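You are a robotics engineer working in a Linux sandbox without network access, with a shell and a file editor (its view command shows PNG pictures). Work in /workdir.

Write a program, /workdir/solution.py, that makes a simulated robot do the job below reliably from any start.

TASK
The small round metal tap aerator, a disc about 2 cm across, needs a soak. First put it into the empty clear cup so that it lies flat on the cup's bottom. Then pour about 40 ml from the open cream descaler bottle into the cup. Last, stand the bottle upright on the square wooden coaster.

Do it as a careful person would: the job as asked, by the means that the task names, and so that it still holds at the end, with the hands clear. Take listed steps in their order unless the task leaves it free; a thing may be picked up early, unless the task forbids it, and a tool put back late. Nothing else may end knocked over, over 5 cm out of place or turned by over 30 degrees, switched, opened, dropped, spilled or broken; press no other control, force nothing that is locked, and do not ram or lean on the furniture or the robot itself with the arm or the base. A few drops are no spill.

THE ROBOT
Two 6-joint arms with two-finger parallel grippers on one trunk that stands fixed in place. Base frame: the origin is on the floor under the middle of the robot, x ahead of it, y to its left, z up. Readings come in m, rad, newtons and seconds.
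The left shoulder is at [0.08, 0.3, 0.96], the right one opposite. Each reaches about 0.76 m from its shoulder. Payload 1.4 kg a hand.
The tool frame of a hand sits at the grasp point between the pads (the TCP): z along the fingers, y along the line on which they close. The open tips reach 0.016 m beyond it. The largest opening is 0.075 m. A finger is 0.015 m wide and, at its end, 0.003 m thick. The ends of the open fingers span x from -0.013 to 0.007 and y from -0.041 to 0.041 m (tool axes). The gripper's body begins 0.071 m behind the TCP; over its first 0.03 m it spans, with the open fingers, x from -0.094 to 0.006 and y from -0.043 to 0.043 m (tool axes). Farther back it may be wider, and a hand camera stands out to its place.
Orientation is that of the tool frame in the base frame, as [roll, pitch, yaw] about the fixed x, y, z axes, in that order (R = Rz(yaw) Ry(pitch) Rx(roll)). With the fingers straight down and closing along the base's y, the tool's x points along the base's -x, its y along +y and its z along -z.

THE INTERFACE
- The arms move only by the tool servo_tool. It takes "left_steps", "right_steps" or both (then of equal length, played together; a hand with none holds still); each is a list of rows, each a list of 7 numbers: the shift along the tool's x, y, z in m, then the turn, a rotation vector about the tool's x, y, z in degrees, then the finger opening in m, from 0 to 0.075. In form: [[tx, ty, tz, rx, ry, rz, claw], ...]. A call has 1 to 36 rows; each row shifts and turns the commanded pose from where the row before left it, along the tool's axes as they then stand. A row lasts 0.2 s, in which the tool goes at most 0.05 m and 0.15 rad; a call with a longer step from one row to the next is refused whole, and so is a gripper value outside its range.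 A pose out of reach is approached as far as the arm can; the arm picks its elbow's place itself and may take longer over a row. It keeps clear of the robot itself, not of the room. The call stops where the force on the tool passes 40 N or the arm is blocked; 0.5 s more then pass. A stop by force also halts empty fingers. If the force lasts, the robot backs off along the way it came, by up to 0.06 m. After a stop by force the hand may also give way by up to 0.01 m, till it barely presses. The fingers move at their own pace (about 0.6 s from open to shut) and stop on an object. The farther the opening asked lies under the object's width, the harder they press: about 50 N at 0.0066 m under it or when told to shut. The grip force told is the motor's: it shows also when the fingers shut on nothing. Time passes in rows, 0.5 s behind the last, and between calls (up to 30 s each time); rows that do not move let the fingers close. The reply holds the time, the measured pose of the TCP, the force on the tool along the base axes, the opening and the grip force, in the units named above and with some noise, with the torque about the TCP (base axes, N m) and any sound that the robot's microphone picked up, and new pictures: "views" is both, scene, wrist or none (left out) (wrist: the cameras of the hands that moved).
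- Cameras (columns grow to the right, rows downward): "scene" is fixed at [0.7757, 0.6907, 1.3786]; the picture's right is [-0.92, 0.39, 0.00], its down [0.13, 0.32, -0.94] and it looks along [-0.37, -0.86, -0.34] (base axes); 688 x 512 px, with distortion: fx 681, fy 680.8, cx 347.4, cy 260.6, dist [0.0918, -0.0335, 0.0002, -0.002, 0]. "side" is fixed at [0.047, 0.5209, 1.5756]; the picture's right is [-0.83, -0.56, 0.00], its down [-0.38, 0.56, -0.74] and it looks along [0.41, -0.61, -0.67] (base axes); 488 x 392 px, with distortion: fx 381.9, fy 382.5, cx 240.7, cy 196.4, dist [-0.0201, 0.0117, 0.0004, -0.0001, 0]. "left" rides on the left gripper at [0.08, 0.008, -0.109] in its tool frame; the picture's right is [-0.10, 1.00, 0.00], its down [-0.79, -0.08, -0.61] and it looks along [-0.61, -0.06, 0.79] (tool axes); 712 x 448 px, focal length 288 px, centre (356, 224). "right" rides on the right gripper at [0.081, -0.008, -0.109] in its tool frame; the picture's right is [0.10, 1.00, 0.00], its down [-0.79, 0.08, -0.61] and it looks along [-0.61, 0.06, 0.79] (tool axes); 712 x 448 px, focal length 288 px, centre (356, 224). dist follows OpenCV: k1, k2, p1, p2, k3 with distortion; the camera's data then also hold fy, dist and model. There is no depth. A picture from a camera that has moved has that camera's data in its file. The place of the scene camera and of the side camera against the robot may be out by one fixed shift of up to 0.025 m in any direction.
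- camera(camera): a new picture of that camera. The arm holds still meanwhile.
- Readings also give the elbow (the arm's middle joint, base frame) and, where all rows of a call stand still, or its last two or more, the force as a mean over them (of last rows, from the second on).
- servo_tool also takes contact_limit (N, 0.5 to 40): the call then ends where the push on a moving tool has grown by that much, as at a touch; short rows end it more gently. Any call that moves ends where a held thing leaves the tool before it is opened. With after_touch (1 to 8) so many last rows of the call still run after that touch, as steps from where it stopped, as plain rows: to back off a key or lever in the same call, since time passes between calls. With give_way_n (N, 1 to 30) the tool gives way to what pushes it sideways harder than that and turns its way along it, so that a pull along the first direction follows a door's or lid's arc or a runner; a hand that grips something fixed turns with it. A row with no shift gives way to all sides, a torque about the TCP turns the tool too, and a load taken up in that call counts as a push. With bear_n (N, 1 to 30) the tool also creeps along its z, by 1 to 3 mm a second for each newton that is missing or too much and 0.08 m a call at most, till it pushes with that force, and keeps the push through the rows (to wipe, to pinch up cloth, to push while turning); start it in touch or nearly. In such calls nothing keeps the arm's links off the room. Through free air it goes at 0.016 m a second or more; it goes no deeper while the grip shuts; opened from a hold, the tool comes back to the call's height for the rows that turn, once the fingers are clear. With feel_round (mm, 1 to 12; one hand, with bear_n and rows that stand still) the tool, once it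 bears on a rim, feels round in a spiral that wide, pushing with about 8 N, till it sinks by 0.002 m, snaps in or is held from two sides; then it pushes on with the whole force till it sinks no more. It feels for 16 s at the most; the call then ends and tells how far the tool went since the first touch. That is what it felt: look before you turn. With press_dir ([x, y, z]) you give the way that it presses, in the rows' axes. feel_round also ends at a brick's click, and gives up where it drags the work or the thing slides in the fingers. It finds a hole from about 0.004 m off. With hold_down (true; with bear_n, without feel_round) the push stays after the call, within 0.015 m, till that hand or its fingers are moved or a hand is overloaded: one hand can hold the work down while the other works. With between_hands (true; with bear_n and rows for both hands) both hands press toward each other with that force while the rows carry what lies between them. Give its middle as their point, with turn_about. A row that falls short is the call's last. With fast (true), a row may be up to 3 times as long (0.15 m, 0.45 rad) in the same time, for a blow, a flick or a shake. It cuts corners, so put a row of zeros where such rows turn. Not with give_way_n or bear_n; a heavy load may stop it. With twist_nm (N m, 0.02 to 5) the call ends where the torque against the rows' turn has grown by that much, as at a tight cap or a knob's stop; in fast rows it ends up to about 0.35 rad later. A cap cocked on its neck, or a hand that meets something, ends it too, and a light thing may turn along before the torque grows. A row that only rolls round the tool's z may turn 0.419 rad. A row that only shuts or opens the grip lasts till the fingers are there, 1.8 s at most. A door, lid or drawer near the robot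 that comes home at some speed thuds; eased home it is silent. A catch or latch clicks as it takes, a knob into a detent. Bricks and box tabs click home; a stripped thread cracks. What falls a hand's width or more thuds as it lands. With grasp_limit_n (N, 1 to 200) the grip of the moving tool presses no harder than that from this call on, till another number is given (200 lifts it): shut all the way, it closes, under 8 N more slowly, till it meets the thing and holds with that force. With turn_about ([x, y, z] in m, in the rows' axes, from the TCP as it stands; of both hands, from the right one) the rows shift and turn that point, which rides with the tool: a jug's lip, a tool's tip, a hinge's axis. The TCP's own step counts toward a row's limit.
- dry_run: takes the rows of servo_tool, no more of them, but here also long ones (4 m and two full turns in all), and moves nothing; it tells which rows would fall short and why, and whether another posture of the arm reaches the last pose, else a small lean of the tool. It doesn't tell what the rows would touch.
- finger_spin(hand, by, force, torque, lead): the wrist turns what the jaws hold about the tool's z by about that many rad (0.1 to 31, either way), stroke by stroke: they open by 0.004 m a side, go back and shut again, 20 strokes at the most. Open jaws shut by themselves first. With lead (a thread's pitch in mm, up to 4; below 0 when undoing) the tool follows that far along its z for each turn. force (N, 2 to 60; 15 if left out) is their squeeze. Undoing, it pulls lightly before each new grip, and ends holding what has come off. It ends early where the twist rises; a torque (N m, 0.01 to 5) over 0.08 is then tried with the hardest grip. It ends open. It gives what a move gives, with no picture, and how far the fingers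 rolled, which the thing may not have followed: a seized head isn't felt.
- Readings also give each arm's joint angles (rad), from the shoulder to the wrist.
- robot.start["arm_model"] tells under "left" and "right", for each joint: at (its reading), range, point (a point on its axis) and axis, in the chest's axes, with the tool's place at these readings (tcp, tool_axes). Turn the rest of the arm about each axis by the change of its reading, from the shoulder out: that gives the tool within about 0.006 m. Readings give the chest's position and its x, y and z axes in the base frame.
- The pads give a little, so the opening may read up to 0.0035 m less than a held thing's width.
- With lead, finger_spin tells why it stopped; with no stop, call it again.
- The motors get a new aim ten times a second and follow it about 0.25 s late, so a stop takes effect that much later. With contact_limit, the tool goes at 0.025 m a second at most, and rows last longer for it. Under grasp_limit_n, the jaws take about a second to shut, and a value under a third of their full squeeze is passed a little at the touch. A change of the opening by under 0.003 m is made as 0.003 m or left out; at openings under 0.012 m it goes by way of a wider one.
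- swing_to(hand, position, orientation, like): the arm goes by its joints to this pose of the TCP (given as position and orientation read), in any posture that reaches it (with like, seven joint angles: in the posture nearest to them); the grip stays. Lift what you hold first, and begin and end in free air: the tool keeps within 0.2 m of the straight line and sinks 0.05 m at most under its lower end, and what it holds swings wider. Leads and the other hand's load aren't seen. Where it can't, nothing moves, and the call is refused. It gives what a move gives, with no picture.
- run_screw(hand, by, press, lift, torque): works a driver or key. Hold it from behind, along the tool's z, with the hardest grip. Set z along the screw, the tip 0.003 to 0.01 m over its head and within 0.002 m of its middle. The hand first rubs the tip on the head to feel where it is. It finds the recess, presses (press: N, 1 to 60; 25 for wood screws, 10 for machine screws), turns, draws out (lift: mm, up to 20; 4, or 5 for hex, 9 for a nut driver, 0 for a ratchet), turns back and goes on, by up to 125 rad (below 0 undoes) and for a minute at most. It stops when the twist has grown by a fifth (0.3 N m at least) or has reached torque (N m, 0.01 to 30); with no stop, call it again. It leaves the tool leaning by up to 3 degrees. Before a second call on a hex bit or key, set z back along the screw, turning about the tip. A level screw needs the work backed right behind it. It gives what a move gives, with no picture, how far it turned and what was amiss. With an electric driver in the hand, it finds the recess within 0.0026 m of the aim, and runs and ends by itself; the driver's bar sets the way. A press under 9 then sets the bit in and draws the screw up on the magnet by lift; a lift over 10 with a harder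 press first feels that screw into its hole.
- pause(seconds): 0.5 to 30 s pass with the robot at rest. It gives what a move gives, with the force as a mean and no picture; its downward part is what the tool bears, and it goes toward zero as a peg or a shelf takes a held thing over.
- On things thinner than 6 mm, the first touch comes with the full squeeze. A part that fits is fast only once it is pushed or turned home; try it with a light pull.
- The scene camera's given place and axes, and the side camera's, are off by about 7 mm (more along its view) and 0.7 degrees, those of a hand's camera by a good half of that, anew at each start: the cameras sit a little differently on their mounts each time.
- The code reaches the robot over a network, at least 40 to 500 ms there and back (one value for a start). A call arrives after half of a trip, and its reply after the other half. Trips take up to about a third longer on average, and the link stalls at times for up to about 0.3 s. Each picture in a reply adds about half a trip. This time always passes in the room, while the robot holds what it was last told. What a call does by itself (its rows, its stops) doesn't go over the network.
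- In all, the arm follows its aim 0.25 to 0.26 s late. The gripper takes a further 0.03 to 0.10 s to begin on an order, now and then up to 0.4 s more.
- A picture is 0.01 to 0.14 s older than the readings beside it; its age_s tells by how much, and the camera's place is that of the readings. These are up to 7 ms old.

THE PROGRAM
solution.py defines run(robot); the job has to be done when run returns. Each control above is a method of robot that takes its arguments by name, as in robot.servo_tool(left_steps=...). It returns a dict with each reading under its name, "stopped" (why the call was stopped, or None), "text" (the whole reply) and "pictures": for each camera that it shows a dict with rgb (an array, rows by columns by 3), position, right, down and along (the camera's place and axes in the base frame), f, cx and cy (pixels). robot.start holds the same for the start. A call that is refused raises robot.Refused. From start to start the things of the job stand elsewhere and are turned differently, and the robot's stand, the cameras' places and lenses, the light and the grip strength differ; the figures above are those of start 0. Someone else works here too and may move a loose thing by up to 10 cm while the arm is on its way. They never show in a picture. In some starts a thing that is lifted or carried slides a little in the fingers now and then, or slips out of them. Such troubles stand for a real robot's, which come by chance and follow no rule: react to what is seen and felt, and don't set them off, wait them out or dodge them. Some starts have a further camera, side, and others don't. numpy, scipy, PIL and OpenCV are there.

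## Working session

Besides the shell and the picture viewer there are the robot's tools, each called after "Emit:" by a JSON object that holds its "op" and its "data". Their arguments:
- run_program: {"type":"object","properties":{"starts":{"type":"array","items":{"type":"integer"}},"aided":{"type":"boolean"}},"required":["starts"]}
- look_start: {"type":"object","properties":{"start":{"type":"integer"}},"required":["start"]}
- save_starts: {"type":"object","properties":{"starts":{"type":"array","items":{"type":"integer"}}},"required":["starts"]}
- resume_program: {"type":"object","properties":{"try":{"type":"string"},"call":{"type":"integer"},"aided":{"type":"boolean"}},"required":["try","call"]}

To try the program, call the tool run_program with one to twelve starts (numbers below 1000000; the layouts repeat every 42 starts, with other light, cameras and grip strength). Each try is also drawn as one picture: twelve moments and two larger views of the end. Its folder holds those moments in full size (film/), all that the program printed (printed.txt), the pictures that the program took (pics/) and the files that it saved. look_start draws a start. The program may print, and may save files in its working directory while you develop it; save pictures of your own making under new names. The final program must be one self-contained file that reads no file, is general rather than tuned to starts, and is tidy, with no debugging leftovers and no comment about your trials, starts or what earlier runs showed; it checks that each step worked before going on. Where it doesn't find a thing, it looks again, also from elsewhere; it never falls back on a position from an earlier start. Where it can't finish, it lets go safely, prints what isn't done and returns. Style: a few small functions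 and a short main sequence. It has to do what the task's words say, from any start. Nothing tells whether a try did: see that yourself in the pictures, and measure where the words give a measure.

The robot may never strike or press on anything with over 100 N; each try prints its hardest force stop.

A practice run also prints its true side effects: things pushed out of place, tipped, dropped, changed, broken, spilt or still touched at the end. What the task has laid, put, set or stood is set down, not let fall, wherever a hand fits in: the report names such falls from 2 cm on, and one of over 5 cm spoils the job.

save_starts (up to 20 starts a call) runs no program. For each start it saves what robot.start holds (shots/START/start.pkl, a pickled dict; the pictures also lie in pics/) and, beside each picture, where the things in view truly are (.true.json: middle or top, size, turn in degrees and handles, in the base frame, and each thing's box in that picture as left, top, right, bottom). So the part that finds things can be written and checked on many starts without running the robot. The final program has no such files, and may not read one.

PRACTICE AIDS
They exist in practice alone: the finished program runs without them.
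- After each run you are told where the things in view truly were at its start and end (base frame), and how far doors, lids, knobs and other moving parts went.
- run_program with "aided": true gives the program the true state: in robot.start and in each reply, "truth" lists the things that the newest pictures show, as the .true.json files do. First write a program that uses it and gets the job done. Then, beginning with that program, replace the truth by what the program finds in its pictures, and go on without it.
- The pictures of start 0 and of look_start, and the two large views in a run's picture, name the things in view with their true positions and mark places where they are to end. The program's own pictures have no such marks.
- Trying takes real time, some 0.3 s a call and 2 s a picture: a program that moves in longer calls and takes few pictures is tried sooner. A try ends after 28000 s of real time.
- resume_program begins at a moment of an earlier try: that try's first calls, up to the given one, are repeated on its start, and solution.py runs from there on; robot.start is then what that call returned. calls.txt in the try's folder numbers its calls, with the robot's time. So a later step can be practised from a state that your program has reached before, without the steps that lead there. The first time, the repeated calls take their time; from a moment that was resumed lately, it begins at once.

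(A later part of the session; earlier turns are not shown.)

```bash
cd /workdir; ls; wc -l src/*.py; cat so.sh; ./so.sh 062_start36 200 | head -150
```

```text
__pycache__
arm1.py
build.sh
core.py
dump_aid.py
ed.py
exp1.py
exp2.py
exp3.py
exp4.py
exp5.py
exp6.py
exp7.py
final.py
fix1.py
fix2.py
fix3.py
fix4.py
kin.py
lib.py
lib0.py
model.py
mont.py
pics
poke_exp.py
runs
setw.py
shots
so.sh
solution.py
src
src_bak_1243
src_bak_1430
src_bak_1750
src_bak_1955
src_bak_2135
start0
summ.py
surveys.pkl
t1.py
t10.py
t11.py
t12.py
t13.py
t14.py
t15.py
t16.py
t17.py
t18.py
t19.py
t2.py
t20.py
t21.py
t22.py
t23.py
t24.py
t25.py
t26.py
t27.py
t28.py
t29.py
t3.py
t30.py
t31.py
t32.py
t33.py
t34.py
t35.py
t36.py
t37.py
t38.py
t39.py
t4.py
t40.py
t41.py
t42.py
t43.py
t44.py
t45.py
t46.py
t47.py
t48.py
t49.py
t5.py
t50.py
t51.py
t52.py
t53.py
t54.py
t55.py
t56.py
t57.py
t58.py
t59.py
t6.py
t60.py
t61.py
t62.py
t63.py
t64.py
t65.py
t66.py
t67.py
t68.py
t69.py
t7.py
t70.py
t71.py
t72.py
t73.py
t74.py
t75.py
t76.py
t77.py
t8.py
t9.py
view
vis0.py
  147 src/a_geo.py
  266 src/b_plan.py
  256 src/c_vis.py
  111 src/d_arm.py
  103 src/e_find.py
  479 src/f_job.py
   79 src/z_dbg.py
 1441 total
#!/bin/bash
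# short view of a run's log
grep -v -e "level#" -e set_fingers -e " settle" runs/$1*/out.txt | sed -E 's/np.float64\(([0-9.]{4})[0-9]*\)/\1/g; s/\(([0-9]+) calls\) //; s/ +/ /g; s/\.0([],)])/\1/g; s/missing set\(\)//' | awk '/MOVED/{if(m==$4)next; m=$4; print; next}{m="";print}' | cut -c1-${2:-170}
 7 11.7 camera_offset (array([-2.7, -1.2, -1.2]), 2.99)
 12 17.3 camera_offset (array([ 1.6, 3.8, -1. ]), 2.65)
 14 17.3 survey#0 {'pad': (0.465, 0.257), 'pad end': (0.465, 0.293), 'bottle': (0.69, 0.01), 'cap': (0.78, -0.04), 'aerator': (0.59, 0.22), 'coaster': (0.535, -0.17), 'cup': (0.585, 0.105)} missing {'
 14 17.3 front_edge 0.384
 14 17.3 prepare risk 0.52 side 1 take [0.587 0.219 0.919] 13/29 put [0.585 0.105 0.952] -20/32
 16 40.7 travel left to [0.553 0.211 0.98 ] 13/29 err [-0.5 0.5 7.5]
 19 40.7 glance#1 {'coaster': (0.525, -0.175), 'cup': (0.595, 0.1), 'bottle': (0.675, -0.015)} 
 20 40.7 fit#2 aerator 2.90 moved [-2.6 -3.3 -7.6] lean [ 2.1 -1.6] 
 23 50.6 fit#3 aerator 3.04 moved [ 4.4 0.1 -2.2] lean [ 4.4 -3.3] 
 33 61.8 touch_down left err [ 0.9 0.6 -4.3] bias [ 0.7 0.9 -14.4]
 34 61.8 fit#4 aerator 2.41 moved [ 1.7 -1.6 -0.5] lean [ 5.4 -4.7] 
 37 67.8 take aerator grip [ 7. 0. 12.6]
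 38 72.9 travel left to [0.556 0.116 0.998] -20/32 err [-2.2 1.9 8.8]
 39 72.9 fit#5 cup 1.95 moved [ 8.2 0.9 -10.3] lean [ 1.7 -3.9] 
 42 78.3 fit#6 cup 1.80 moved [ 9.1 -2.8 7.9] lean [ 2.6 -2.5] 
 53 100.1 let_go {}
 57 111.8 travel left to [0.508 0.075 0.983] -45/48 err [1. 1.1 0.1]
 59 111.8 fit#7 cup 0.61 moved [-15.5 -7.2 16.8] lean [ 2.2 -1.9] 
 59 111.8 PRINT Taking a fresh look, since the cup is not where it was
 62 119.9 travel left to [0.3 0.33 1.14] -20/43 err [0.8 4.6 5.1]
 64 123.3 travel right to [ 0.3 -0.33 1.14] 20/43 err [ 2. -1.4 5.7]
 70 130.1 camera_offset (array([ 0. , -0.1, -0.1]), 3.02)
 75 135.6 camera_offset (array([ 0.1, -1.5, 0.6]), 2.84)
 77 135.6 survey#8 {'pad': (0.465, 0.262), 'pad end': (0.465, 0.298), 'bottle': (0.685, 0.01), 'cap': (0.78, -0.04), 'coaster': (0.535, -0.17)} missing {'cup', 'sprayer'}
 78 154.1 travel left to [0.3 0.2 1.08] -5/21 err [1.6 1.4 4.7]
 80 155.9 survey#9 {'pad': (0.465, 0.262), 'pad end': (0.465, 0.298), 'bottle': (0.685, 0.01), 'cap': (0.78, -0.04), 'coaster': (0.535, -0.17)} missing {'cup', 'sprayer'}
 81 160.9 travel right to [ 0.3 -0.2 1.08] 5/21 err [-2.3 1.4 6.9]
 83 162.8 survey#10 {'pad': (0.465, 0.257), 'pad end': (0.465, 0.293), 'cap': (0.78, -0.04), 'bottle': (0.685, 0.01), 'coaster': (0.54, -0.17)} missing {'cup', 'sprayer'}
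 84 168.8 travel left to [0.44 0.16 1.1 ] -19/30 err [-1.3 2. 5.9]
 86 171.5 survey#11 {'pad': (0.465, 0.257), 'pad end': (0.465, 0.293), 'cap': (0.78, -0.04), 'bottle': (0.685, 0.01), 'coaster': (0.54, -0.17)} missing {'cup', 'sprayer'}
 87 177.0 travel right to [ 0.44 -0.16 1.1 ] 19/30 err [-0.8 0.1 8.9]
 89 179.7 survey#12 {'pad': (0.47, 0.262), 'pad end': (0.47, 0.298), 'cap': (0.78, -0.04), 'bottle': (0.69, 0.01), 'coaster': (0.54, -0.17)} missing {'cup', 'sprayer'}
 89 179.7 front_edge 0.373
 91 191.9 travel left to [0.511 0.14 0.983] 40/48 err [-1.4 0.5 8. ]
 93 191.9 fit#13 cup 0.64 moved [12. 5.6 -2.9] lean [3.1 0.9] 
 93 191.9 PRINT Taking a fresh look, since the cup is not where it was
 96 202.4 travel left to [0.3 0.33 1.14] -20/43 err [-0.3 1.1 4.6]
 98 205.8 travel right to [ 0.3 -0.33 1.14] 20/43 err [-0.3 0.8 4.9]
104 212.5 camera_offset (array([ 0.2, 0.1, -0.4]), np.float64(3.1))
109 218.0 camera_offset (array([-0.4, -0.2, -0.3]), 2.84)
111 218.0 survey#14 {'pad': (0.465, 0.262), 'pad end': (0.465, 0.298), 'bottle': (0.685, 0.01), 'cap': (0.78, -0.04), 'coaster': (0.53, -0.17)} missing {'cup', 'sprayer'}
112 233.9 travel left to [0.3 0.2 1.08] -5/21 err [-0.5 1.2 4.1]
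114 235.8 survey#15 {'pad': (0.465, 0.262), 'pad end': (0.465, 0.298), 'bottle': (0.685, 0.01), 'cap': (0.78, -0.04), 'coaster': (0.53, -0.17)} missing {'cup', 'sprayer'}
115 240.4 travel right to [ 0.3 -0.2 1.08] 5/21 err [1.7 0.4 8.1]
117 242.3 survey#16 {'pad': (0.465, 0.257), 'pad end': (0.465, 0.293), 'cap': (0.78, -0.04), 'bottle': (0.685, 0.01), 'coaster': (0.535, -0.17)} missing {'cup', 'sprayer'}
118 248.1 travel left to [0.44 0.16 1.1 ] -19/30 err [-0.1 1.6 6.4]
120 250.8 survey#17 {'pad': (0.465, 0.257), 'pad end': (0.465, 0.293), 'cap': (0.78, -0.04), 'bottle': (0.685, 0.01), 'coaster': (0.525, -0.155)} missing {'cup', 'sprayer'}
121 256.5 travel right to [ 0.44 -0.16 1.1 ] 19/30 err [-0.1 0.9 7. ]
123 259.2 survey#18 {'pad': (0.47, 0.257), 'pad end': (0.47, 0.293), 'cap': (0.785, -0.04), 'bottle': (0.69, 0.01), 'coaster': (0.525, -0.155)} missing {'cup', 'sprayer'}
123 259.2 front_edge 0.358
125 272.0 travel left to [0.553 0.018 0.983] -2/48 err [-1.2 2.1 6.7]
127 272.0 fit#19 cup 0.70 moved [-13.1 -10.3 9.4] lean [4.8 3.3] 
127 272.0 PRINT Taking a fresh look, since the cup is not where it was
130 283.5 travel left to [0.3 0.33 1.14] -20/43 err [-1.2 1.2 4.6]
132 286.9 travel right to [ 0.3 -0.33 1.14] 20/43 err [0. 0.3 7.4]
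138 293.7 camera_offset (array([-0.3, 0.3, -2.3]), 2.19)
143 299.2 camera_offset (array([-0.3, -0.5, 0.1]), 2.93)
145 299.2 survey#20 {'pad': (0.465, 0.262), 'pad end': (0.465, 0.298), 'bottle': (0.685, 0.01), 'cap': (0.78, -0.035), 'coaster': (0.53, -0.17)} missing {'cup', 'sprayer'}
146 316.7 travel left to [0.3 0.2 1.08] -5/21 err [2.6 0.4 3.9]
148 318.7 survey#21 {'pad': (0.465, 0.262), 'pad end': (0.465, 0.298), 'bottle': (0.685, 0.01), 'cap': (0.78, -0.035), 'coaster': (0.53, -0.17)} missing {'cup', 'sprayer'}
149 323.3 travel right to [ 0.3 -0.2 1.08] 5/21 err [-1.1 2.4 4.8]
151 325.2 survey#22 {'pad': (0.465, 0.257), 'pad end': (0.465, 0.293), 'cap': (0.78, -0.04), 'bottle': (0.685, 0.01), 'coaster': (0.525, -0.17)} missing {'cup', 'sprayer'}
152 331.2 travel left to [0.44 0.16 1.1 ] -19/30 err [-0.8 0.9 9.6]
154 333.9 survey#23 {'pad': (0.465, 0.257), 'pad end': (0.465, 0.293), 'cap': (0.78, -0.04), 'bottle': (0.685, 0.01), 'coaster': (0.51, -0.14)} missing {'cup', 'sprayer'}
155 339.3 travel right to [ 0.44 -0.16 1.1 ] 19/30 err [ 0.4 -2. 6.9]
157 342.0 survey#24 {'pad': (0.47, 0.257), 'pad end': (0.47, 0.293), 'cap': (0.78, -0.04), 'bottle': (0.69, 0.01), 'coaster': (0.525, -0.16)} missing {'cup', 'sprayer'}
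157 342.0 front_edge 0.364
159 354.0 travel left to [0.548 0.185 0.983] 5/48 err [-3.7 0.3 8.8]
161 354.0 fit#25 cup 0.57 moved [ 9.7 14. 0.9] lean [-3. 4.1] 
161 354.0 PRINT Taking a fresh look, since the cup is not where it was
164 361.9 travel left to [0.3 0.33 1.14] -20/43 err [2.3 0.2 5.3]
166 365.5 travel right to [ 0.3 -0.33 1.14] 20/43 err [ 0.5 -0.9 6.7]
172 372.2 camera_offset (array([-0.7, -1.3, 2. ]), 2.21)
177 377.8 camera_offset (array([0.6, 0.6, 0.2]), np.float64(3.1))
179 377.8 survey#26 {'pad': (0.465, 0.262), 'pad end': (0.465, 0.298), 'bottle': (0.69, 0.01), 'cap': (0.78, -0.04), 'coaster': (0.53, -0.175)} missing {'cup', 'sprayer'}
180 395.0 travel left to [0.3 0.2 1.08] -5/21 err [-1. -0.5 5.5]
182 396.9 survey#27 {'pad': (0.465, 0.262), 'pad end': (0.465, 0.298), 'bottle': (0.69, 0.01), 'cap': (0.78, -0.04), 'coaster': (0.53, -0.175)} missing {'cup', 'sprayer'}
183 401.8 travel right to [ 0.3 -0.2 1.08] 5/21 err [ 0.8 -1.1 6.3]
185 403.7 survey#28 {'pad': (0.465, 0.257), 'pad end': (0.465, 0.293), 'cap': (0.78, -0.04), 'bottle': (0.69, 0.01), 'coaster': (0.535, -0.17)} missing {'cup', 'sprayer'}
186 409.6 travel left to [0.44 0.16 1.1 ] -19/30 err [-1.5 1.7 6.2]
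188 412.4 survey#29 {'pad': (0.465, 0.257), 'pad end': (0.465, 0.293), 'cap': (0.78, -0.04), 'bottle': (0.69, 0.01), 'coaster': (0.51, -0.14)} missing {'cup', 'sprayer'}
189 417.8 travel right to [ 0.44 -0.16 1.1 ] 19/30 err [-1.4 -2.2 8.2]
191 420.6 survey#30 {'pad': (0.47, 0.257), 'pad end': (0.47, 0.293), 'cap': (0.78, -0.04), 'bottle': (0.69, 0.01), 'coaster': (0.535, -0.17)} missing {'cup', 'sprayer'}
191 420.6 front_edge 0.363
193 433.9 travel left to [0.514 0.147 0.983] -88/48 err [-0.8 3.8 9.2]
195 433.9 fit#31 cup 0.94 moved [-16.8 3. 4.4] lean [-1.9 -2.2] 
195 433.9 fit#32 aerator 1.19 moved [-0.6 15.3 -2.6] lean [ 3.9 -0.9] 
195 433.9 fit#33 aerator 0.48 moved [ 0.9 6.8 -1.6] lean [43.2 37. ] 
195 433.9 fit#34 aerator 0.34 moved [ 0.5 -0.8 0.1] lean [19.8 53.6] 
195 433.9 fit#35 aerator 0.64 moved [-5.9 4.2 -1.8] lean [-5.7 56.7] 
195 433.9 fit#36 aerator 0.48 moved [-4.3 5.2 -1.4] lean [-35.6 44.9] 
195 433.9 fit#37 aerator 0.51 moved [ 1.2 4.2 -1. ] lean [-52.8 22.1] 
195 433.9 fit#38 aerator 0.61 moved [ 0.8 6.7 -0.5] lean [-57.3 -1.2] 
195 433.9 aerator_in 1.19 upright 1.00 true tilt None
197 440.9 travel left to [0.588 0.204 0.983] -28/48 err [0.1 3. 4.2]
199 440.9 fit#39 cup 0.81 moved [ 8.7 -0.6 11.9] lean [ 0.1 -3.1] 
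199 440.9 PRINT Taking a fresh look, since the cup is not where it was
202 449.1 travel left to [0.3 0.33 1.14] -20/43 err [1.5 3.8 4.6]
204 452.5 travel right to [ 0.3 -0.33 1.14] 20/43 err [ 1.6 -0.6 4.8]
210 459.3 camera_offset (array([1.1, 1.3, 0.8]), 2.85)
215 464.8 camera_offset (array([ 0.1, 0.4, -0.4]), 2.81)
217 464.8 survey#40 {'pad': (0.465, 0.262), 'pad end': (0.465, 0.298), 'cap': (0.78, -0.04), 'bottle': (0.69, 0.01), 'coaster': (0.53, -0.17)} missing {'cup', 'sprayer'}
218 481.7 travel left to [0.3 0.2 1.08] -5/21 err [-0.2 1.1 3.6]
220 483.7 survey#41 {'pad': (0.465, 0.262), 'pad end': (0.465, 0.298), 'cap': (0.78, -0.04), 'bottle': (0.69, 0.01), 'coaster': (0.53, -0.17)} missing {'cup', 'sprayer'}
221 488.4 travel right to [ 0.3 -0.2 1.08] 5/21 err [-0.4 -1.6 3.5]
223 490.3 survey#42 {'pad': (0.47, 0.257), 'pad end': (0.47, 0.293), 'cap': (0.78, -0.04), 'bottle': (0.69, 0.01), 'coaster': (0.535, -0.17)} missing {'cup', 'sprayer'}
224 496.1 travel left to [0.44 0.16 1.1 ] -19/30 err [-0.2 0.7 4.6]
226 498.8 survey#43 {'pad': (0.47, 0.257), 'pad end': (0.47, 0.293), 'cap': (0.78, -0.04), 'bottle': (0.69, 0.01), 'coaster': (0.535, -0.17)} missing {'cup', 'sprayer'}
227 504.3 travel right to [ 0.44 -0.16 1.1 ] 19/30 err [-2.4 -2. 8.6]
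229 507.0 survey#44 {'pad': (0.47, 0.262), 'pad end': (0.47, 0.298), 'cap': (0.78, -0.04), 'bottle': (0.69, 0.015), 'coaster': (0.535, -0.17)} missing {'cup', 'sprayer'}
229 507.0 front_edge 0.365
231 517.1 travel right to [0.489 0.09 0.983] 72/48 err [ 0.8 -1.3 10.7]
233 517.1 fit#45 cup 0.70 moved [-9.5 6.6 4.3] lean [4.3 1.9] 
233 517.1 PRINT Taking a fresh look, since the cup is not where it was
236 526.2 travel left to [0.3 0.33 1.14] -20/43 err [0.9 1.8 5.9]
238 535.2 travel right to [ 0.3 -0.33 1.14] 20/43 err [1.7 0.9 3.9]
244 542.4 camera_offset (array([-0.1, -0.1, -0.2]), 2.84)
249 547.9 camera_offset (array([-0.1, 0.4, -0.1]), 2.57)
251 547.9 survey#46 {'pad': (0.465, 0.262), 'pad end': (0.465, 0.298), 'bottle': (0.69, 0.01), 'cap': (0.78, -0.035), 'coaster': (0.53, -0.17)} missing {'cup', 'sprayer'}
252 565.4 travel left to [0.3 0.2 1.08] -5/21 err [-1.5 0.1 4.4]
254 567.4 survey#47 {'pad': (0.465, 0.262), 'pad end': (0.465, 0.298), 'bottle': (0.69, 0.01), 'cap': (0.78, -0.035), 'coaster': (0.53, -0.17)} missing {'cup', 'sprayer'}
255 572.2 travel right to [ 0.3 -0.2 1.08] 5/21 err [-4.5 0. 6.4]
257 574.1 survey#48 {'pad': (0.465, 0.262), 'pad end': (0.465, 0.298), 'cap': (0.785, -0.04), 'bottle': (0.69, 0.01), 'coaster': (0.53, -0.17)} missing {'cup', 'sprayer'}
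258 580.0 travel left to [0.44 0.16 1.1 ] -19/30 err [-1.6 -0.3 7.6]
260 582.7 survey#49 {'pad': (0.465, 0.262), 'pad end': (0.465, 0.298), 'cap': (0.785, -0.04), 'bottle': (0.69, 0.01), 'coaster': (0.515, -0.15)} missing {'cup', 'sprayer'}
261 588.2 travel right to [ 0.44 -0.16 1.1 ] 19/30 err [-0.3 -0.8 7.8]
263 591.0 survey#50 {'pad': (0.47, 0.262), 'pad end': (0.47, 0.298), 'cap': (0.785, -0.04), 'bottle': (0.69, 0.015), 'coaster': (0.525, -0.16)} missing {'cup', 'sprayer'}
263 591.0 front_edge 0.371
265 600.9 travel right to [ 0.585 -0.026 0.996] 37/48 err [-0.4 -2.4 11.9]
267 600.9 fit#51 cup 0.50 moved [ 6.8 3.1 -0.3] lean [ 2.7 -1.6] 
267 600.9 PRINT Taking a fresh look, since the cup is not where it was
270 609.8 travel left to [0.3 0.33 1.14] -20/43 err [0.6 1.6 8.5]
272 618.4 travel right to [ 0.3 -0.33 1.14] 20/43 err [ 1.3 -0.5 2.2]
278 625.6 camera_offset (array([-0.9, -0.6, -0.6]), 2.31)
283 631.2 camera_offset (array([-0.1, -0.6, 0. ]), 2.93)
285 631.2 survey#52 {'pad': (0.465, 0.262), 'pad end': (0.465, 0.298), 'bottle': (0.69, 0.01), 'cap': (0.78, -0.04), 'coaster': (0.535, -0.17)} missing {'cup', 'sprayer'}
286 649.4 travel left to [0.3 0.2 1.08] -5/21 err [-1.2 -0.8 7.8]
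288 651.3 survey#53 {'pad': (0.465, 0.262), 'pad end': (0.465, 0.298), 'bottle': (0.69, 0.01), 'cap': (0.78, -0.04), 'coaster': (0.535, -0.17)} missing {'cup', 'sprayer'}
289 656.5 travel right to [ 0.3 -0.2 1.08] 5/21 err [0.2 0. 4.6]
291 658.4 survey#54 {'pad': (0.465, 0.262), 'pad end': (0.465, 0.298), 'cap': (0.78, -0.04), 'bottle': (0.69, 0.01), 'coaster': (0.54, -0.17)} missing {'cup', 'sprayer'}
292 664.6 travel left to [0.44 0.16 1.1 ] -19/30 err [-1.5 0.3 4.6]
294 667.4 survey#55 {'pad': (0.465, 0.262), 'pad end': (0.465, 0.298), 'cap': (0.78, -0.04), 'bottle': (0.69, 0.01), 'coaster': (0.515, -0.145)} missing {'cup', 'sprayer'}
295 673.0 travel right to [ 0.44 -0.16 1.1 ] 19/30 err [-1.7 0.5 7.3]
297 675.7 survey#56 {'pad': (0.47, 0.262), 'pad end': (0.47, 0.298), 'cap': (0.78, -0.04), 'bottle': (0.695, 0.01), 'coaster': (0.54, -0.17)} missing {'cup', 'sprayer'}
297 675.7 front_edge 0.369
299 688.5 travel left to [0.617 0.199 0.983] -46/48 err [-3.5 2.1 8.9]
301 688.5 fit#57 cup 0.88 moved [ 6.4 1.1 -2.7] lean [-0.3 -4.6] 
301 688.5 fit#58 aerator 0.56 moved [-2. -1.6 -0.8] lean [ 4. -2.5] 
301 688.5 fit#59 aerator 0.41 moved [-1.1 5.5 -0.9] lean [46. 33.7] 
301 688.5 fit#60 aerator 0.40 moved [-6.1 1.6 -0.7] lean [20.9 53.1] 
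```

```bash
cd /workdir; cat src/f_job.py
```

```text
# ---------------------------------------------------------------- handling things

WIDE = (0.04, 0.04, 0.035)  # how far a thing may seem to be from where another camera placed it
# Where the left hand looks from, and where it waits: x, y, z, and yaw, tilt and roll in degrees.
LOOKOUTS = {'aslant': (0.331, 0.244, 1.158, -23.7, 33.5, -15), 'steep': (0.406, 0.103, 1.232, 10.4, 49.7, 161),
            'near': (0.3, 0.2, 1.08, -5, 22, 0), 'far': (0.44, 0.16, 1.1, -20, 30, 0),
            'aside': (0.3, 0.33, 1.14, -20, 43, 0)}


class Job:
    """What is known of the bench, and how far the work has come."""

    def __init__(self, robot):
        self.robot = robot
        self.arms = {side: Arm(robot, side) for side in (1, -1)}
        self.places = {}
        self.sighted = set()  # the things whose places are known from close by
        self.delivered = False  # whether the aerator is thought to be in the cup
        self.turned = 0  # how far the cup has been turned
        self.level = CUP_FLOOR
        self.alarms = 0

    def free_arms(self):
        return [arm for arm in self.arms.values() if not arm.holding]

    def other_arm(self, arm):
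        other = self.arms[-arm.side]
        return as_posts(*bulk(other.pose, other.side, OPEN, other.load()))

    def posts(self, arm, *without):
        return np.vstack([obstacles(self.places, *without), self.other_arm(arm)])

    def fixed_views(self):
        return [View(self.robot.camera(camera=name)['pictures'][name]) for name in ('scene', 'side')
                if name in self.robot.start['pictures']]


def lookout(side, kind):
    """A pose high over the bench's edge from which the hand's camera sees the bench."""
    x, y, z, yaw, tilt, roll = LOOKOUTS[kind]
    return pose([x, y * side, z], aim(rad(yaw * side), rad(tilt)) @ about(UP, rad(roll * side)))


def get_ready(job):
    """Raise the hands that hang in front of the bench, drawing them back first."""
    for arm in job.arms.values():
        (_, y, z), R = arm.pose[:3, 3], arm.pose[:3, :3]
        arm.follow([pose([0.25, y, z], R), pose([0.25, y, max(z, 0.98)], R), lookout(arm.side, 'aside')])


def survey(job):
    """Place the things with the fixed cameras and the empty hands' ones, from more places while one is missing."""
    views = []
    for arm in job.free_arms():
        shots = []
        for kind in ('steep', 'aslant'):
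            arm.swing_to(lookout(arm.side, kind))
            shots.append((arm.look(), arm.pose))
        arm.follow([lookout(arm.side, 'aside')])
        arm.camera_offset = arm.camera_offset + camera_offset(shots)[0]
        views += [view for view, _ in shots]
    views += job.fixed_views()
    sought = sorted({*LOOKS, 'pad'} - {arm.holding for arm in job.arms.values()} - {'aerator' * job.delivered})
    found, needed = find_things(views, sought), set(sought) & {'aerator', 'cup', 'bottle', 'coaster'}
    for kind, arm in product(('near', 'far'), job.free_arms()):
        if needed - set(found):
            arm.travel(lookout(arm.side, kind), np.vstack([obstacles(found), job.other_arm(arm)]))
            views.append(arm.look())
            arm.follow([lookout(arm.side, 'aside')])
            found = find_things(views, sought)
    found = {**find_things(views, sorted(needed - set(found) - set(job.places)), SURE / 2), **found}
    for name, foot in found.items():
        if name not in job.places or distance(foot, job.places[name]) > (0.07 if name in job.sighted else 0.03):
            job.places[name] = foot
    for name in needed - set(job.places) - {'aerator'}:  # the aerator may be in the cup
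        raise Setback(f'the {name} is not to be seen')
    job.places.setdefault('edge', np.array([front_edge(views, min(p[0] for p in job.places.values())), 0, BENCH]))


def glance(job, arm):
    """Make sure, with the cameras that are not on this hand, that nothing large has been moved meanwhile."""
    if job.alarms < 2:
        views = job.fixed_views() + [other.look() for other in job.free_arms() if other is not arm]
        for name, foot in find_things(views, sorted({'cup', 'bottle', 'coaster'} & set(job.places))).items():
            if 0.05 < distance(foot, job.places[name]) < 0.14:
                job.places[name], job.alarms = foot, job.alarms + 1
                job.sighted.discard(name)
                raise Setback(f'the {name} has been moved')


def sight(job, arm, name, foot=None, reach=WIDE, strictness=1):
    """The pose of a thing near foot as this hand's camera shows it; raises Setback if it isn't there."""
    foot = job.places[name] + DROOP * UP if foot is None else foot
    seen, clearness = fit(arm.look(past_load=True), name, pose(foot, np.eye(3)), reach)
    if clearness < strictness * CLEAR[name]:
        job.sighted.discard(name)
        raise Setback(f'the {name} is not where it was')
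    job.sighted.add(name)
    job.places[name] = np.r_[seen[:2, 3], job.places[name][2]]
    return seen


def look_closely(job, name):
    """Bring the empty hand that can see a thing best near to it, its fingers shut; gives its arm."""
    plan = min((plan_watch(job.places, arm.side, name, job.other_arm(arm)) for arm in job.free_arms()),
               key=lambda plan: plan.risk + (job.arms[plan.side].width > 0.03) * 0.2)
    arm = job.arms[plan.side]
    if job.arms[-arm.side].width < 0.03:
        go_home(job, job.arms[-arm.side])
    arm.set_fingers(0)
    arm.travel(plan.put, job.posts(arm))
    return arm


def go_home(job, arm):
    """Take the hand out of the way; what it holds is kept upright."""
    if arm.holding:
        arm.travel(pose([0.36, 0.26 * arm.side, 1.0], np.eye(3)) @ np.linalg.inv(arm.grip), job.posts(arm))
    else:
        arm.travel(lookout(arm.side, 'aside'), job.posts(arm))
        arm.set_fingers(OPEN)


def withdraw(job):
    """Break off whatever the hands were doing, and clear the view of the bench."""
    for arm in sorted(job.arms.values(), key=lambda arm: not arm.holding):
        if arm.holding:
            axis = (arm.pose @ arm.grip)[:3, 2]
            upright = turn(np.cross(axis, UP) / np.sinc(np.arccos(axis[2]) / np.pi)) @ arm.pose[:3, :3]
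            arm.follow([pose(arm.pose[:3, 3] + 0.04 * UP, upright)], 0.01, 0.08)
        elif arm.pose[2, 3] < BENCH + 0.15:
            narrow, arm.bias[2] = arm.width < 0.03, DROOP  # narrow fingers may be in the cup
            arm.set_fingers(arm.width + 0.005 if narrow else OPEN)
            arm.follow([moved(arm.pose, 0.06 * UP) if narrow else backed_off(arm.pose)], 0.01)
    for arm in sorted(job.arms.values(), key=lambda arm: bool(arm.holding)):
        go_home(job, arm)


def take(job, name, hold, plan):
    """Home in on a thing with the hand's camera, grip it and lift it; gives the arm."""
    arm, foot = job.arms[plan.side], job.places[name]
    T = moved(plan.take, -foot)
    way = yaw_of(T)
    first = backed_off(T) if name == 'aerator' else pose(0.11 * UP - 0.08 * heading(way), aim(way, rad(48)))
    arm.set_fingers(hold.opening)
    arm.travel(arm.within_reach(moved(first, foot), 0.495), job.posts(arm))
    glance(job, arm)
    foot = sight(job, arm, name)[:3, 3]
    if name == 'aerator':  # from so low down, other things may partly hide it
        arm.settle(backed_off(moved(T, foot), 0.03))
        foot = sight(job, arm, name, foot, 0.012, 0.6)[:3, 3]
        arm.touch_down(moved(T, foot))
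        seen = sight(job, arm, name, foot, 0.008, 0.6)
    else:
        arm.follow([backed_off(moved(T, foot))])
        arm.settle(backed_off(moved(T, foot), 0.05))
        seen = sight(job, arm, name, foot, 0.012)
        arm.settle(moved(T, seen[:3, 3]), 0.004, 0.01)
    arm.set_fingers(0, grasp_limit_n=hold.squeeze)
    if not hold.widths[0] < arm.width < hold.widths[1]:
        raise Setback(f'the fingers missed the {name}')
    arm.holding, arm.grip = name, np.linalg.inv(arm.pose) @ seen if name == 'cup' else grip_on(seen, arm.pose)
    foot = job.places.pop(name)
    arm.grip[1, 3], arm.droop = 0, seen[2, 3] - foot[2]
    if name == 'cup':
        job.places.setdefault('home', foot)
    arm.settle(moved(arm.pose, 0.03 * UP - 0.015 * heading(bearing(arm.side, foot))), 0.008, 0.008)
    return arm


def check_grip(arm):
    """See how the bottle now sits in the fingers."""
    seen, clearness = fit(arm.look(), 'held bottle', arm.pose @ arm.grip, (0.012, 0.005, 0.02))
    if clearness < CLEAR['held bottle']:
        raise Setback('the bottle has shifted in the fingers')
    arm.grip = grip_on(seen, arm.pose)


def let_go(arm, opening):
    arm.holding = None
    arm.set_fingers(opening)


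def set_down(job, arm, goal, *without):
    """Carry the held thing to goal, lower it until it stands, let go and back off."""
    def over(height):
        return moved(plan_setting(job.places, arm.side, name, arm.grip, goal, *without).put, (arm.droop + height) * UP)

    name = arm.holding
    arm.travel(over(0.04), job.posts(arm, name, *without))
    glance(job, arm)
    if name == 'bottle':
        check_grip(arm)
    arm.settle(over(0.02), 0.005, 0.01)
    arm.touch_down(over(0))
    foot = (arm.pose @ arm.grip)[:3, 3]
    job.places[name] = np.r_[foot[:2], goal[2]]
    let_go(arm, min(arm.width + 0.025, OPEN))
    arm.bias[2] = DROOP
    arm.follow([backed_off(arm.pose)], 0.015)
    sight(job, arm, name, foot, 0.02)
    go_home(job, arm)


def empty_hands(job, stage):
    """Stand any held thing on a free spot that suits both its hand and the stage that comes next."""
    def trouble(spot):
        setting = plan_setting(job.places, arm.side, arm.holding, arm.grip, spot).risk
        if setting >= 1:
            return 9 + setting
        return setting ** 3 + min(stage({**job.places, arm.holding: spot}).risk, 1.5) ** 3

    for arm in job.arms.values():
        if arm.holding:
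            set_down(job, arm, min(free_spots(job.places, arm.holding), key=trouble))


def prepare(job, names, *stages):
    """The plan for the first of these stages, after moving aside or nearer those named things that make it hard."""
    empty_hands(job, stages[0])
    for _ in range(4):
        relay = plan_relay(job.places, names, stages) if stages[0](job.places).risk > 0.85 else None
        if relay is None:
            break
        name, spot, carry = relay
        set_down(job, take(job, name, RELAY[name], carry), spot)
    plan = stages[0](job.places)
    if plan.risk > 1.3:
        raise Setback('there is no clear way to do it')
    return plan


def with_bottle(job, can_go_on):
    """The arm that holds the bottle by its body, if it can go on with that grip."""
    for arm in job.arms.values():
        if arm.holding == 'bottle' and arm.width > BODY.widths[0] and can_go_on(arm):
            return arm


# ---------------------------------------------------------------- the aerator

def reach_in(job, arm, R, point, height):
    """Bring a point of the tool, with these axes, to this height over the cup's foot; gives the cup's pose."""
    T, back = pose(-R @ point, R), -heading(yaw_of(R))
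    arm.travel(moved(T, job.places['cup'] + 0.09 * UP + 0.03 * back), job.posts(arm))
    cup = sight(job, arm, 'cup')
    arm.settle(moved(T, cup[:3, 3] + height * UP + 0.006 * back))
    return sight(job, arm, 'cup', cup[:3, 3], 0.012)


def insert_aerator(job):
    """Pinch the aerator, lower it as deep into the cup as the hand fits, and let go."""
    job.delivered = False
    plan = prepare(job, RELAY, plan_insertion, plan_return, plan_pouring)
    arm, R = take(job, 'aerator', PINCH, plan), plan.put[:3, :3]
    job.delivered, middle = True, (arm.grip @ [0, 0, 0.006, 1])[:3]
    cup = reach_in(job, arm, R, middle, 0.075)
    deepest, far = (np.interp(tilt_of(R), rad([22, 33]), ends) for ends in ([0.037, 0.04], [0.001, 0.003]))
    for height in (0.058, deepest):
        arm.settle(pose((cup @ [0, 0, height, 1])[:3] + far * heading(yaw_of(R)) - R @ middle, R), 0.0025, 0.006)
    let_go(arm, arm.width + 0.005)
    arm.set_fingers(0)
    arm.bias[2] = max(arm.bias[2], DROOP)
    arm.follow([moved(arm.pose, 0.055 * UP)], 0.007)


def look_into_cup(job):
    """The aerator's pose as it is seen through the cup's wall, from several places if need be."""
    seen, clearness = None, 0
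    for _ in range(3):
        arm = look_closely(job, 'cup')
        seen, clearness = max((seen, clearness), aerator_in(arm.look(), sight(job, arm, 'cup')), key=lambda fit: fit[1])
        if clearness > CLEAR['aerator in cup']:
            break
        shunned.append(arm.pose)
    go_home(job, arm)
    job.places.pop('aerator', None)
    job.delivered = bool(clearness > CLEAR['aerator in cup'] - 0.4 * job.delivered)
    if not job.delivered:
        raise Setback('the aerator is not seen in the cup')
    return seen


def turn_cup(job, angle):
    plan, spot = plan_turn(job.places, angle), job.places['cup']
    arm, angle = take(job, 'cup', RIM, plan), yaw_of(plan.put) - yaw_of(plan.take)
    arm.grip, job.turned = arm.grip @ pose(0 * UP, about(UP, -angle)), job.turned + angle
    set_down(job, arm, spot)


def topple_aerator(job, seen):
    """Press the shut fingers on the top of the standing aerator and draw it over; that works only sideways."""
    plan = prepare(job, RELAY, plan_toppling, plan_return)
    askew = (yaw_of(plan.put) - yaw_of(seen)) % np.pi - np.pi / 2
    if abs(askew) > rad(30):
        turn_cup(job, askew)
        plan = plan_toppling(job.places)
    arm, R, tip = job.arms[plan.side], plan.put[:3, :3], np.array([0.0065, 0, 0.0155])
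    job.places.setdefault('home', job.places['cup'])
    arm.set_fingers(0)
    cup = reach_in(job, arm, R, tip, 0.062)
    seen = aerator_in(arm.look(), cup, may_lie=False)[0]
    middle = (seen @ [0, 0, 0.006, 1])[:3]
    inward = heading(yaw_of(seen)) * np.sign(heading(yaw_of(seen)) @ (cup[:3, 3] - middle))
    top = middle + 0.0107 * UP + 0.003 * inward

    def drawn_by(far):  # the fingers lean so as to keep clear of the rim
        leaning = about(np.cross(inward, UP), ((top - cup[:3, 3]) @ inward + far) / 0.07) @ R
        return pose(top + far * (inward - 0.25 * UP) - leaning @ tip, leaning)

    arm.settle(moved(drawn_by(0), 0.012 * UP), 0.002, 0.006)
    arm.bias[2] = -0.012
    for far in np.arange(0, 0.03, 0.006):
        if ((arm.pose @ np.r_[tip, 1])[:3] - top) @ inward < 0.015:
            arm.follow([drawn_by(far)], 0.004)
    arm.bias[2] = DROOP
    arm.follow([moved(arm.pose, 0.012 * UP), pose(cup[:3, 3] + 0.085 * UP - R @ tip, R)], 0.006)


def put_cup_back(job):
    if abs(job.turned) > rad(12):
        turn_cup(job, -job.turned)
    if cup_is_away(job.places):
        plan = prepare(job, ['bottle'], plan_return, plan_pouring)
        goal = return_spot(job.places)
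        set_down(job, take(job, 'cup', RIM, plan), goal)


def put_aerator_in_cup(job):
    """The cup is fetched nearer for this where the hand could not reach into it steeply, and is then put back."""
    empty_hands(job, plan_insertion)
    for _ in range(9):
        if 'aerator' in job.places and distance(job.places['aerator'], job.places['cup']) > 0.03:
            insert_aerator(job)
        elif (seen := look_into_cup(job))[2, 2] < 0.7:
            topple_aerator(job, seen)
        elif abs(job.turned) > rad(12) or cup_is_away(job.places):
            put_cup_back(job)
        else:
            job.places.pop('home', None)
            return
    raise DeadEnd('the aerator will not lie flat')


# ---------------------------------------------------------------- the descaler

def lip_error(view, bottle, cup, seen):
    """How far the mouth is from where the pouring hand takes it to be; view shows that hand's cup at seen."""
    guess = moved(bottle @ pose(0.118 * UP, np.eye(3)), (seen @ [0, 0, 0.06, 1])[:3] - 0.06 * UP - cup)
    mouth, clearness = fit(view, 'mouth', guess, 0.03)
    ray, error = guess[:3, 3] - view.eye, (mouth - guess)[:3, 3]
    if clearness < CLEAR['mouth'] or -ray @ guess[:3, 2] < 0.55 * np.linalg.norm(ray):  # it has to face the camera
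        return np.zeros(3)
    return (error - ray * (error @ ray) / (ray @ ray)).clip(-0.01, [0.01, 0.01, 0.003])


def dose(job, arm, watcher, gauge, tipped):
    """Tip the bottle bit by bit while the other hand's camera reads the level; each reading limits the tipping."""
    def enough():
        return most + (DOSE - millilitres(job.level)) / FLOW

    tip, most, limit, dry = 60, 60, 98, job.level
    for _ in range(4):
        start = max(job.level + 0.0012, 0.01)
        while True:
            clock, most = arm.clock, max(most, tip)
            arm.follow([tipped(tip)], swing=0.03)
            arm.bias += 0.25 * (tipped(tip) - arm.pose)[:3, 3] * (tip < 75)
            job.level = gauge.level(watcher.look())
            limit = min(limit, enough() - 0.35) if job.level > start else limit  # a churning surface reads low
            if tip > limit - 0.1 or millilitres(job.level) > DOSE:
                break
            tip = min(tip + min(arm.clock - clock, 1.5) * (0.3 if job.level > dry else 1 if tip > 66 else 2), limit)
        arm.follow([moved(tipped(tip - 10), 0.008 * UP)], swing=0.06)  # the hand sinks as it turns back
        for _ in range(3):
            job.robot.pause(seconds=2.5)
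            job.level = gauge.level(watcher.look())
        if millilitres(job.level) >= DOSE - 3:
            return arm.follow([moved(tipped(55), 0.008 * UP)], swing=0.06)
        tip, limit = most - 1.5, min(enough() + 0.1, 98) if job.level > dry + 0.0012 else 98
    raise Setback('too little has come out of the bottle')


def pour_descaler(job):
    if millilitres(job.level) >= DOSE - 3:
        return
    arm = with_bottle(job, lambda arm: pours(job.places, arm.side, arm.grip)[0].risk < 0.85)
    if not arm:
        prepare(job, ['bottle'], plan_pouring)
        arm = take(job, 'bottle', BODY, plan_pouring(job.places, watched=True))
    check_grip(arm)
    pour, watch = plan_watched_pour(job.places, arm.side, arm.grip)
    cup, watcher = job.places['cup'] + DROOP * UP, job.arms[watch.side]

    def tipped(tip):
        return pour_poses(cup, arm.grip, pour.yaw, pour.swing, np.array(tip))

    arm.travel(tipped(0), job.posts(arm))
    arm.follow([tipped(15)], 0.01, 0.06)
    arm.settle(tipped(30), 0.006, 0.01)
    check_grip(arm)
    cup = (sight(job, arm, 'cup') @ [0, 0, 0.06, 1])[:3] - 0.06 * UP
    arm.follow([tipped(42)], 0.01, 0.06)
    arm.settle(tipped(55), 0.004, 0.01)
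    watcher.set_fingers(0)
    watcher.travel(watch.put, job.posts(watcher))
    job.robot.pause(seconds=2)
    seen, view = sight(job, watcher, 'cup'), watcher.look()
    cup = cup - lip_error(view, arm.pose @ arm.grip, cup, seen)
    arm.settle(tipped(55), 0.004, 0.01)
    dose(job, arm, watcher, Gauge(view, seen, job.level), tipped)
    print(f'The cup holds about {millilitres(job.level):.0f} ml.')
    go_home(job, watcher)
    arm.follow([tipped(tip) for tip in (42, 30, 15, 0)], 0.01, 0.06)


def stands_on_coaster(job):
    """Look whether the bottle stands upright with its whole foot on the coaster."""
    arm = look_closely(job, 'bottle')
    bottle, view = sight(job, arm, 'bottle'), arm.look()
    view.hide(drawn(view, 'bottle', bottle[None])[0])
    coaster, clearness = fit(view, 'coaster', moved(bottle, -0.012 * UP), (0.04, 0.04, 0.006))
    go_home(job, arm)
    offset = np.linalg.solve(coaster, bottle)
    return clearness > CLEAR['coaster'] and abs(offset[:2, 3]).max() < 0.02 and bottle[2, 2] > np.cos(rad(12))


def stand_bottle_on_coaster(job):
    def top():
        return job.places['coaster'] + 0.012 * UP

    def can_reach(arm):
        return plan_setting(job.places, arm.side, 'bottle', arm.grip, top(), 'coaster').risk < 0.9

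    for _ in range(3):
        if 'bottle' in job.places and distance(job.places['bottle'], top()) < 0.05 and stands_on_coaster(job):
            return
        arm = with_bottle(job, can_reach) or take(job, 'bottle', BODY, prepare(job, ['bottle'], plan_standing))
        arm.travel(plan_watch(job.places, arm.side, 'coaster', job.other_arm(arm), arm.load()).put, job.posts(arm))
        sight(job, arm, 'coaster')
        set_down(job, arm, top(), 'coaster')
    raise Setback('the bottle will not stand on the coaster')


# ---------------------------------------------------------------- the job

def give_up(job, steps):
    """Stand down what is held, take the hands away and tell what is left."""
    try:
        withdraw(job)
        empty_hands(job, lambda places: Plan(0, 0, None, None))
        if 'cup' in job.places:
            put_cup_back(job)
    except (Setback, job.robot.Refused) as setback:
        print('Could not clear up:', setback)
    print('Not done:', ', '.join(step.__name__.replace('_', ' ') for step in steps))


def run(robot):
    job = Job(robot)
    steps = [put_aerator_in_cup, pour_descaler, stand_bottle_on_coaster]
    for attempt in range(10):
        try:
            withdraw(job) if attempt else get_ready(job)
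            survey(job)
            while steps:
                steps[0](job)
                steps.pop(0)
                shunned.clear()
            return
        except DeadEnd as setback:
            print('Stopping, since', setback)
            break
        except (Setback, robot.Refused) as setback:
            print('Taking a fresh look, since', setback)
            shunned.extend(arm.pose for arm in job.arms.values() if arm.pose[2, 3] < BENCH + 0.2)
    give_up(job, steps)
```

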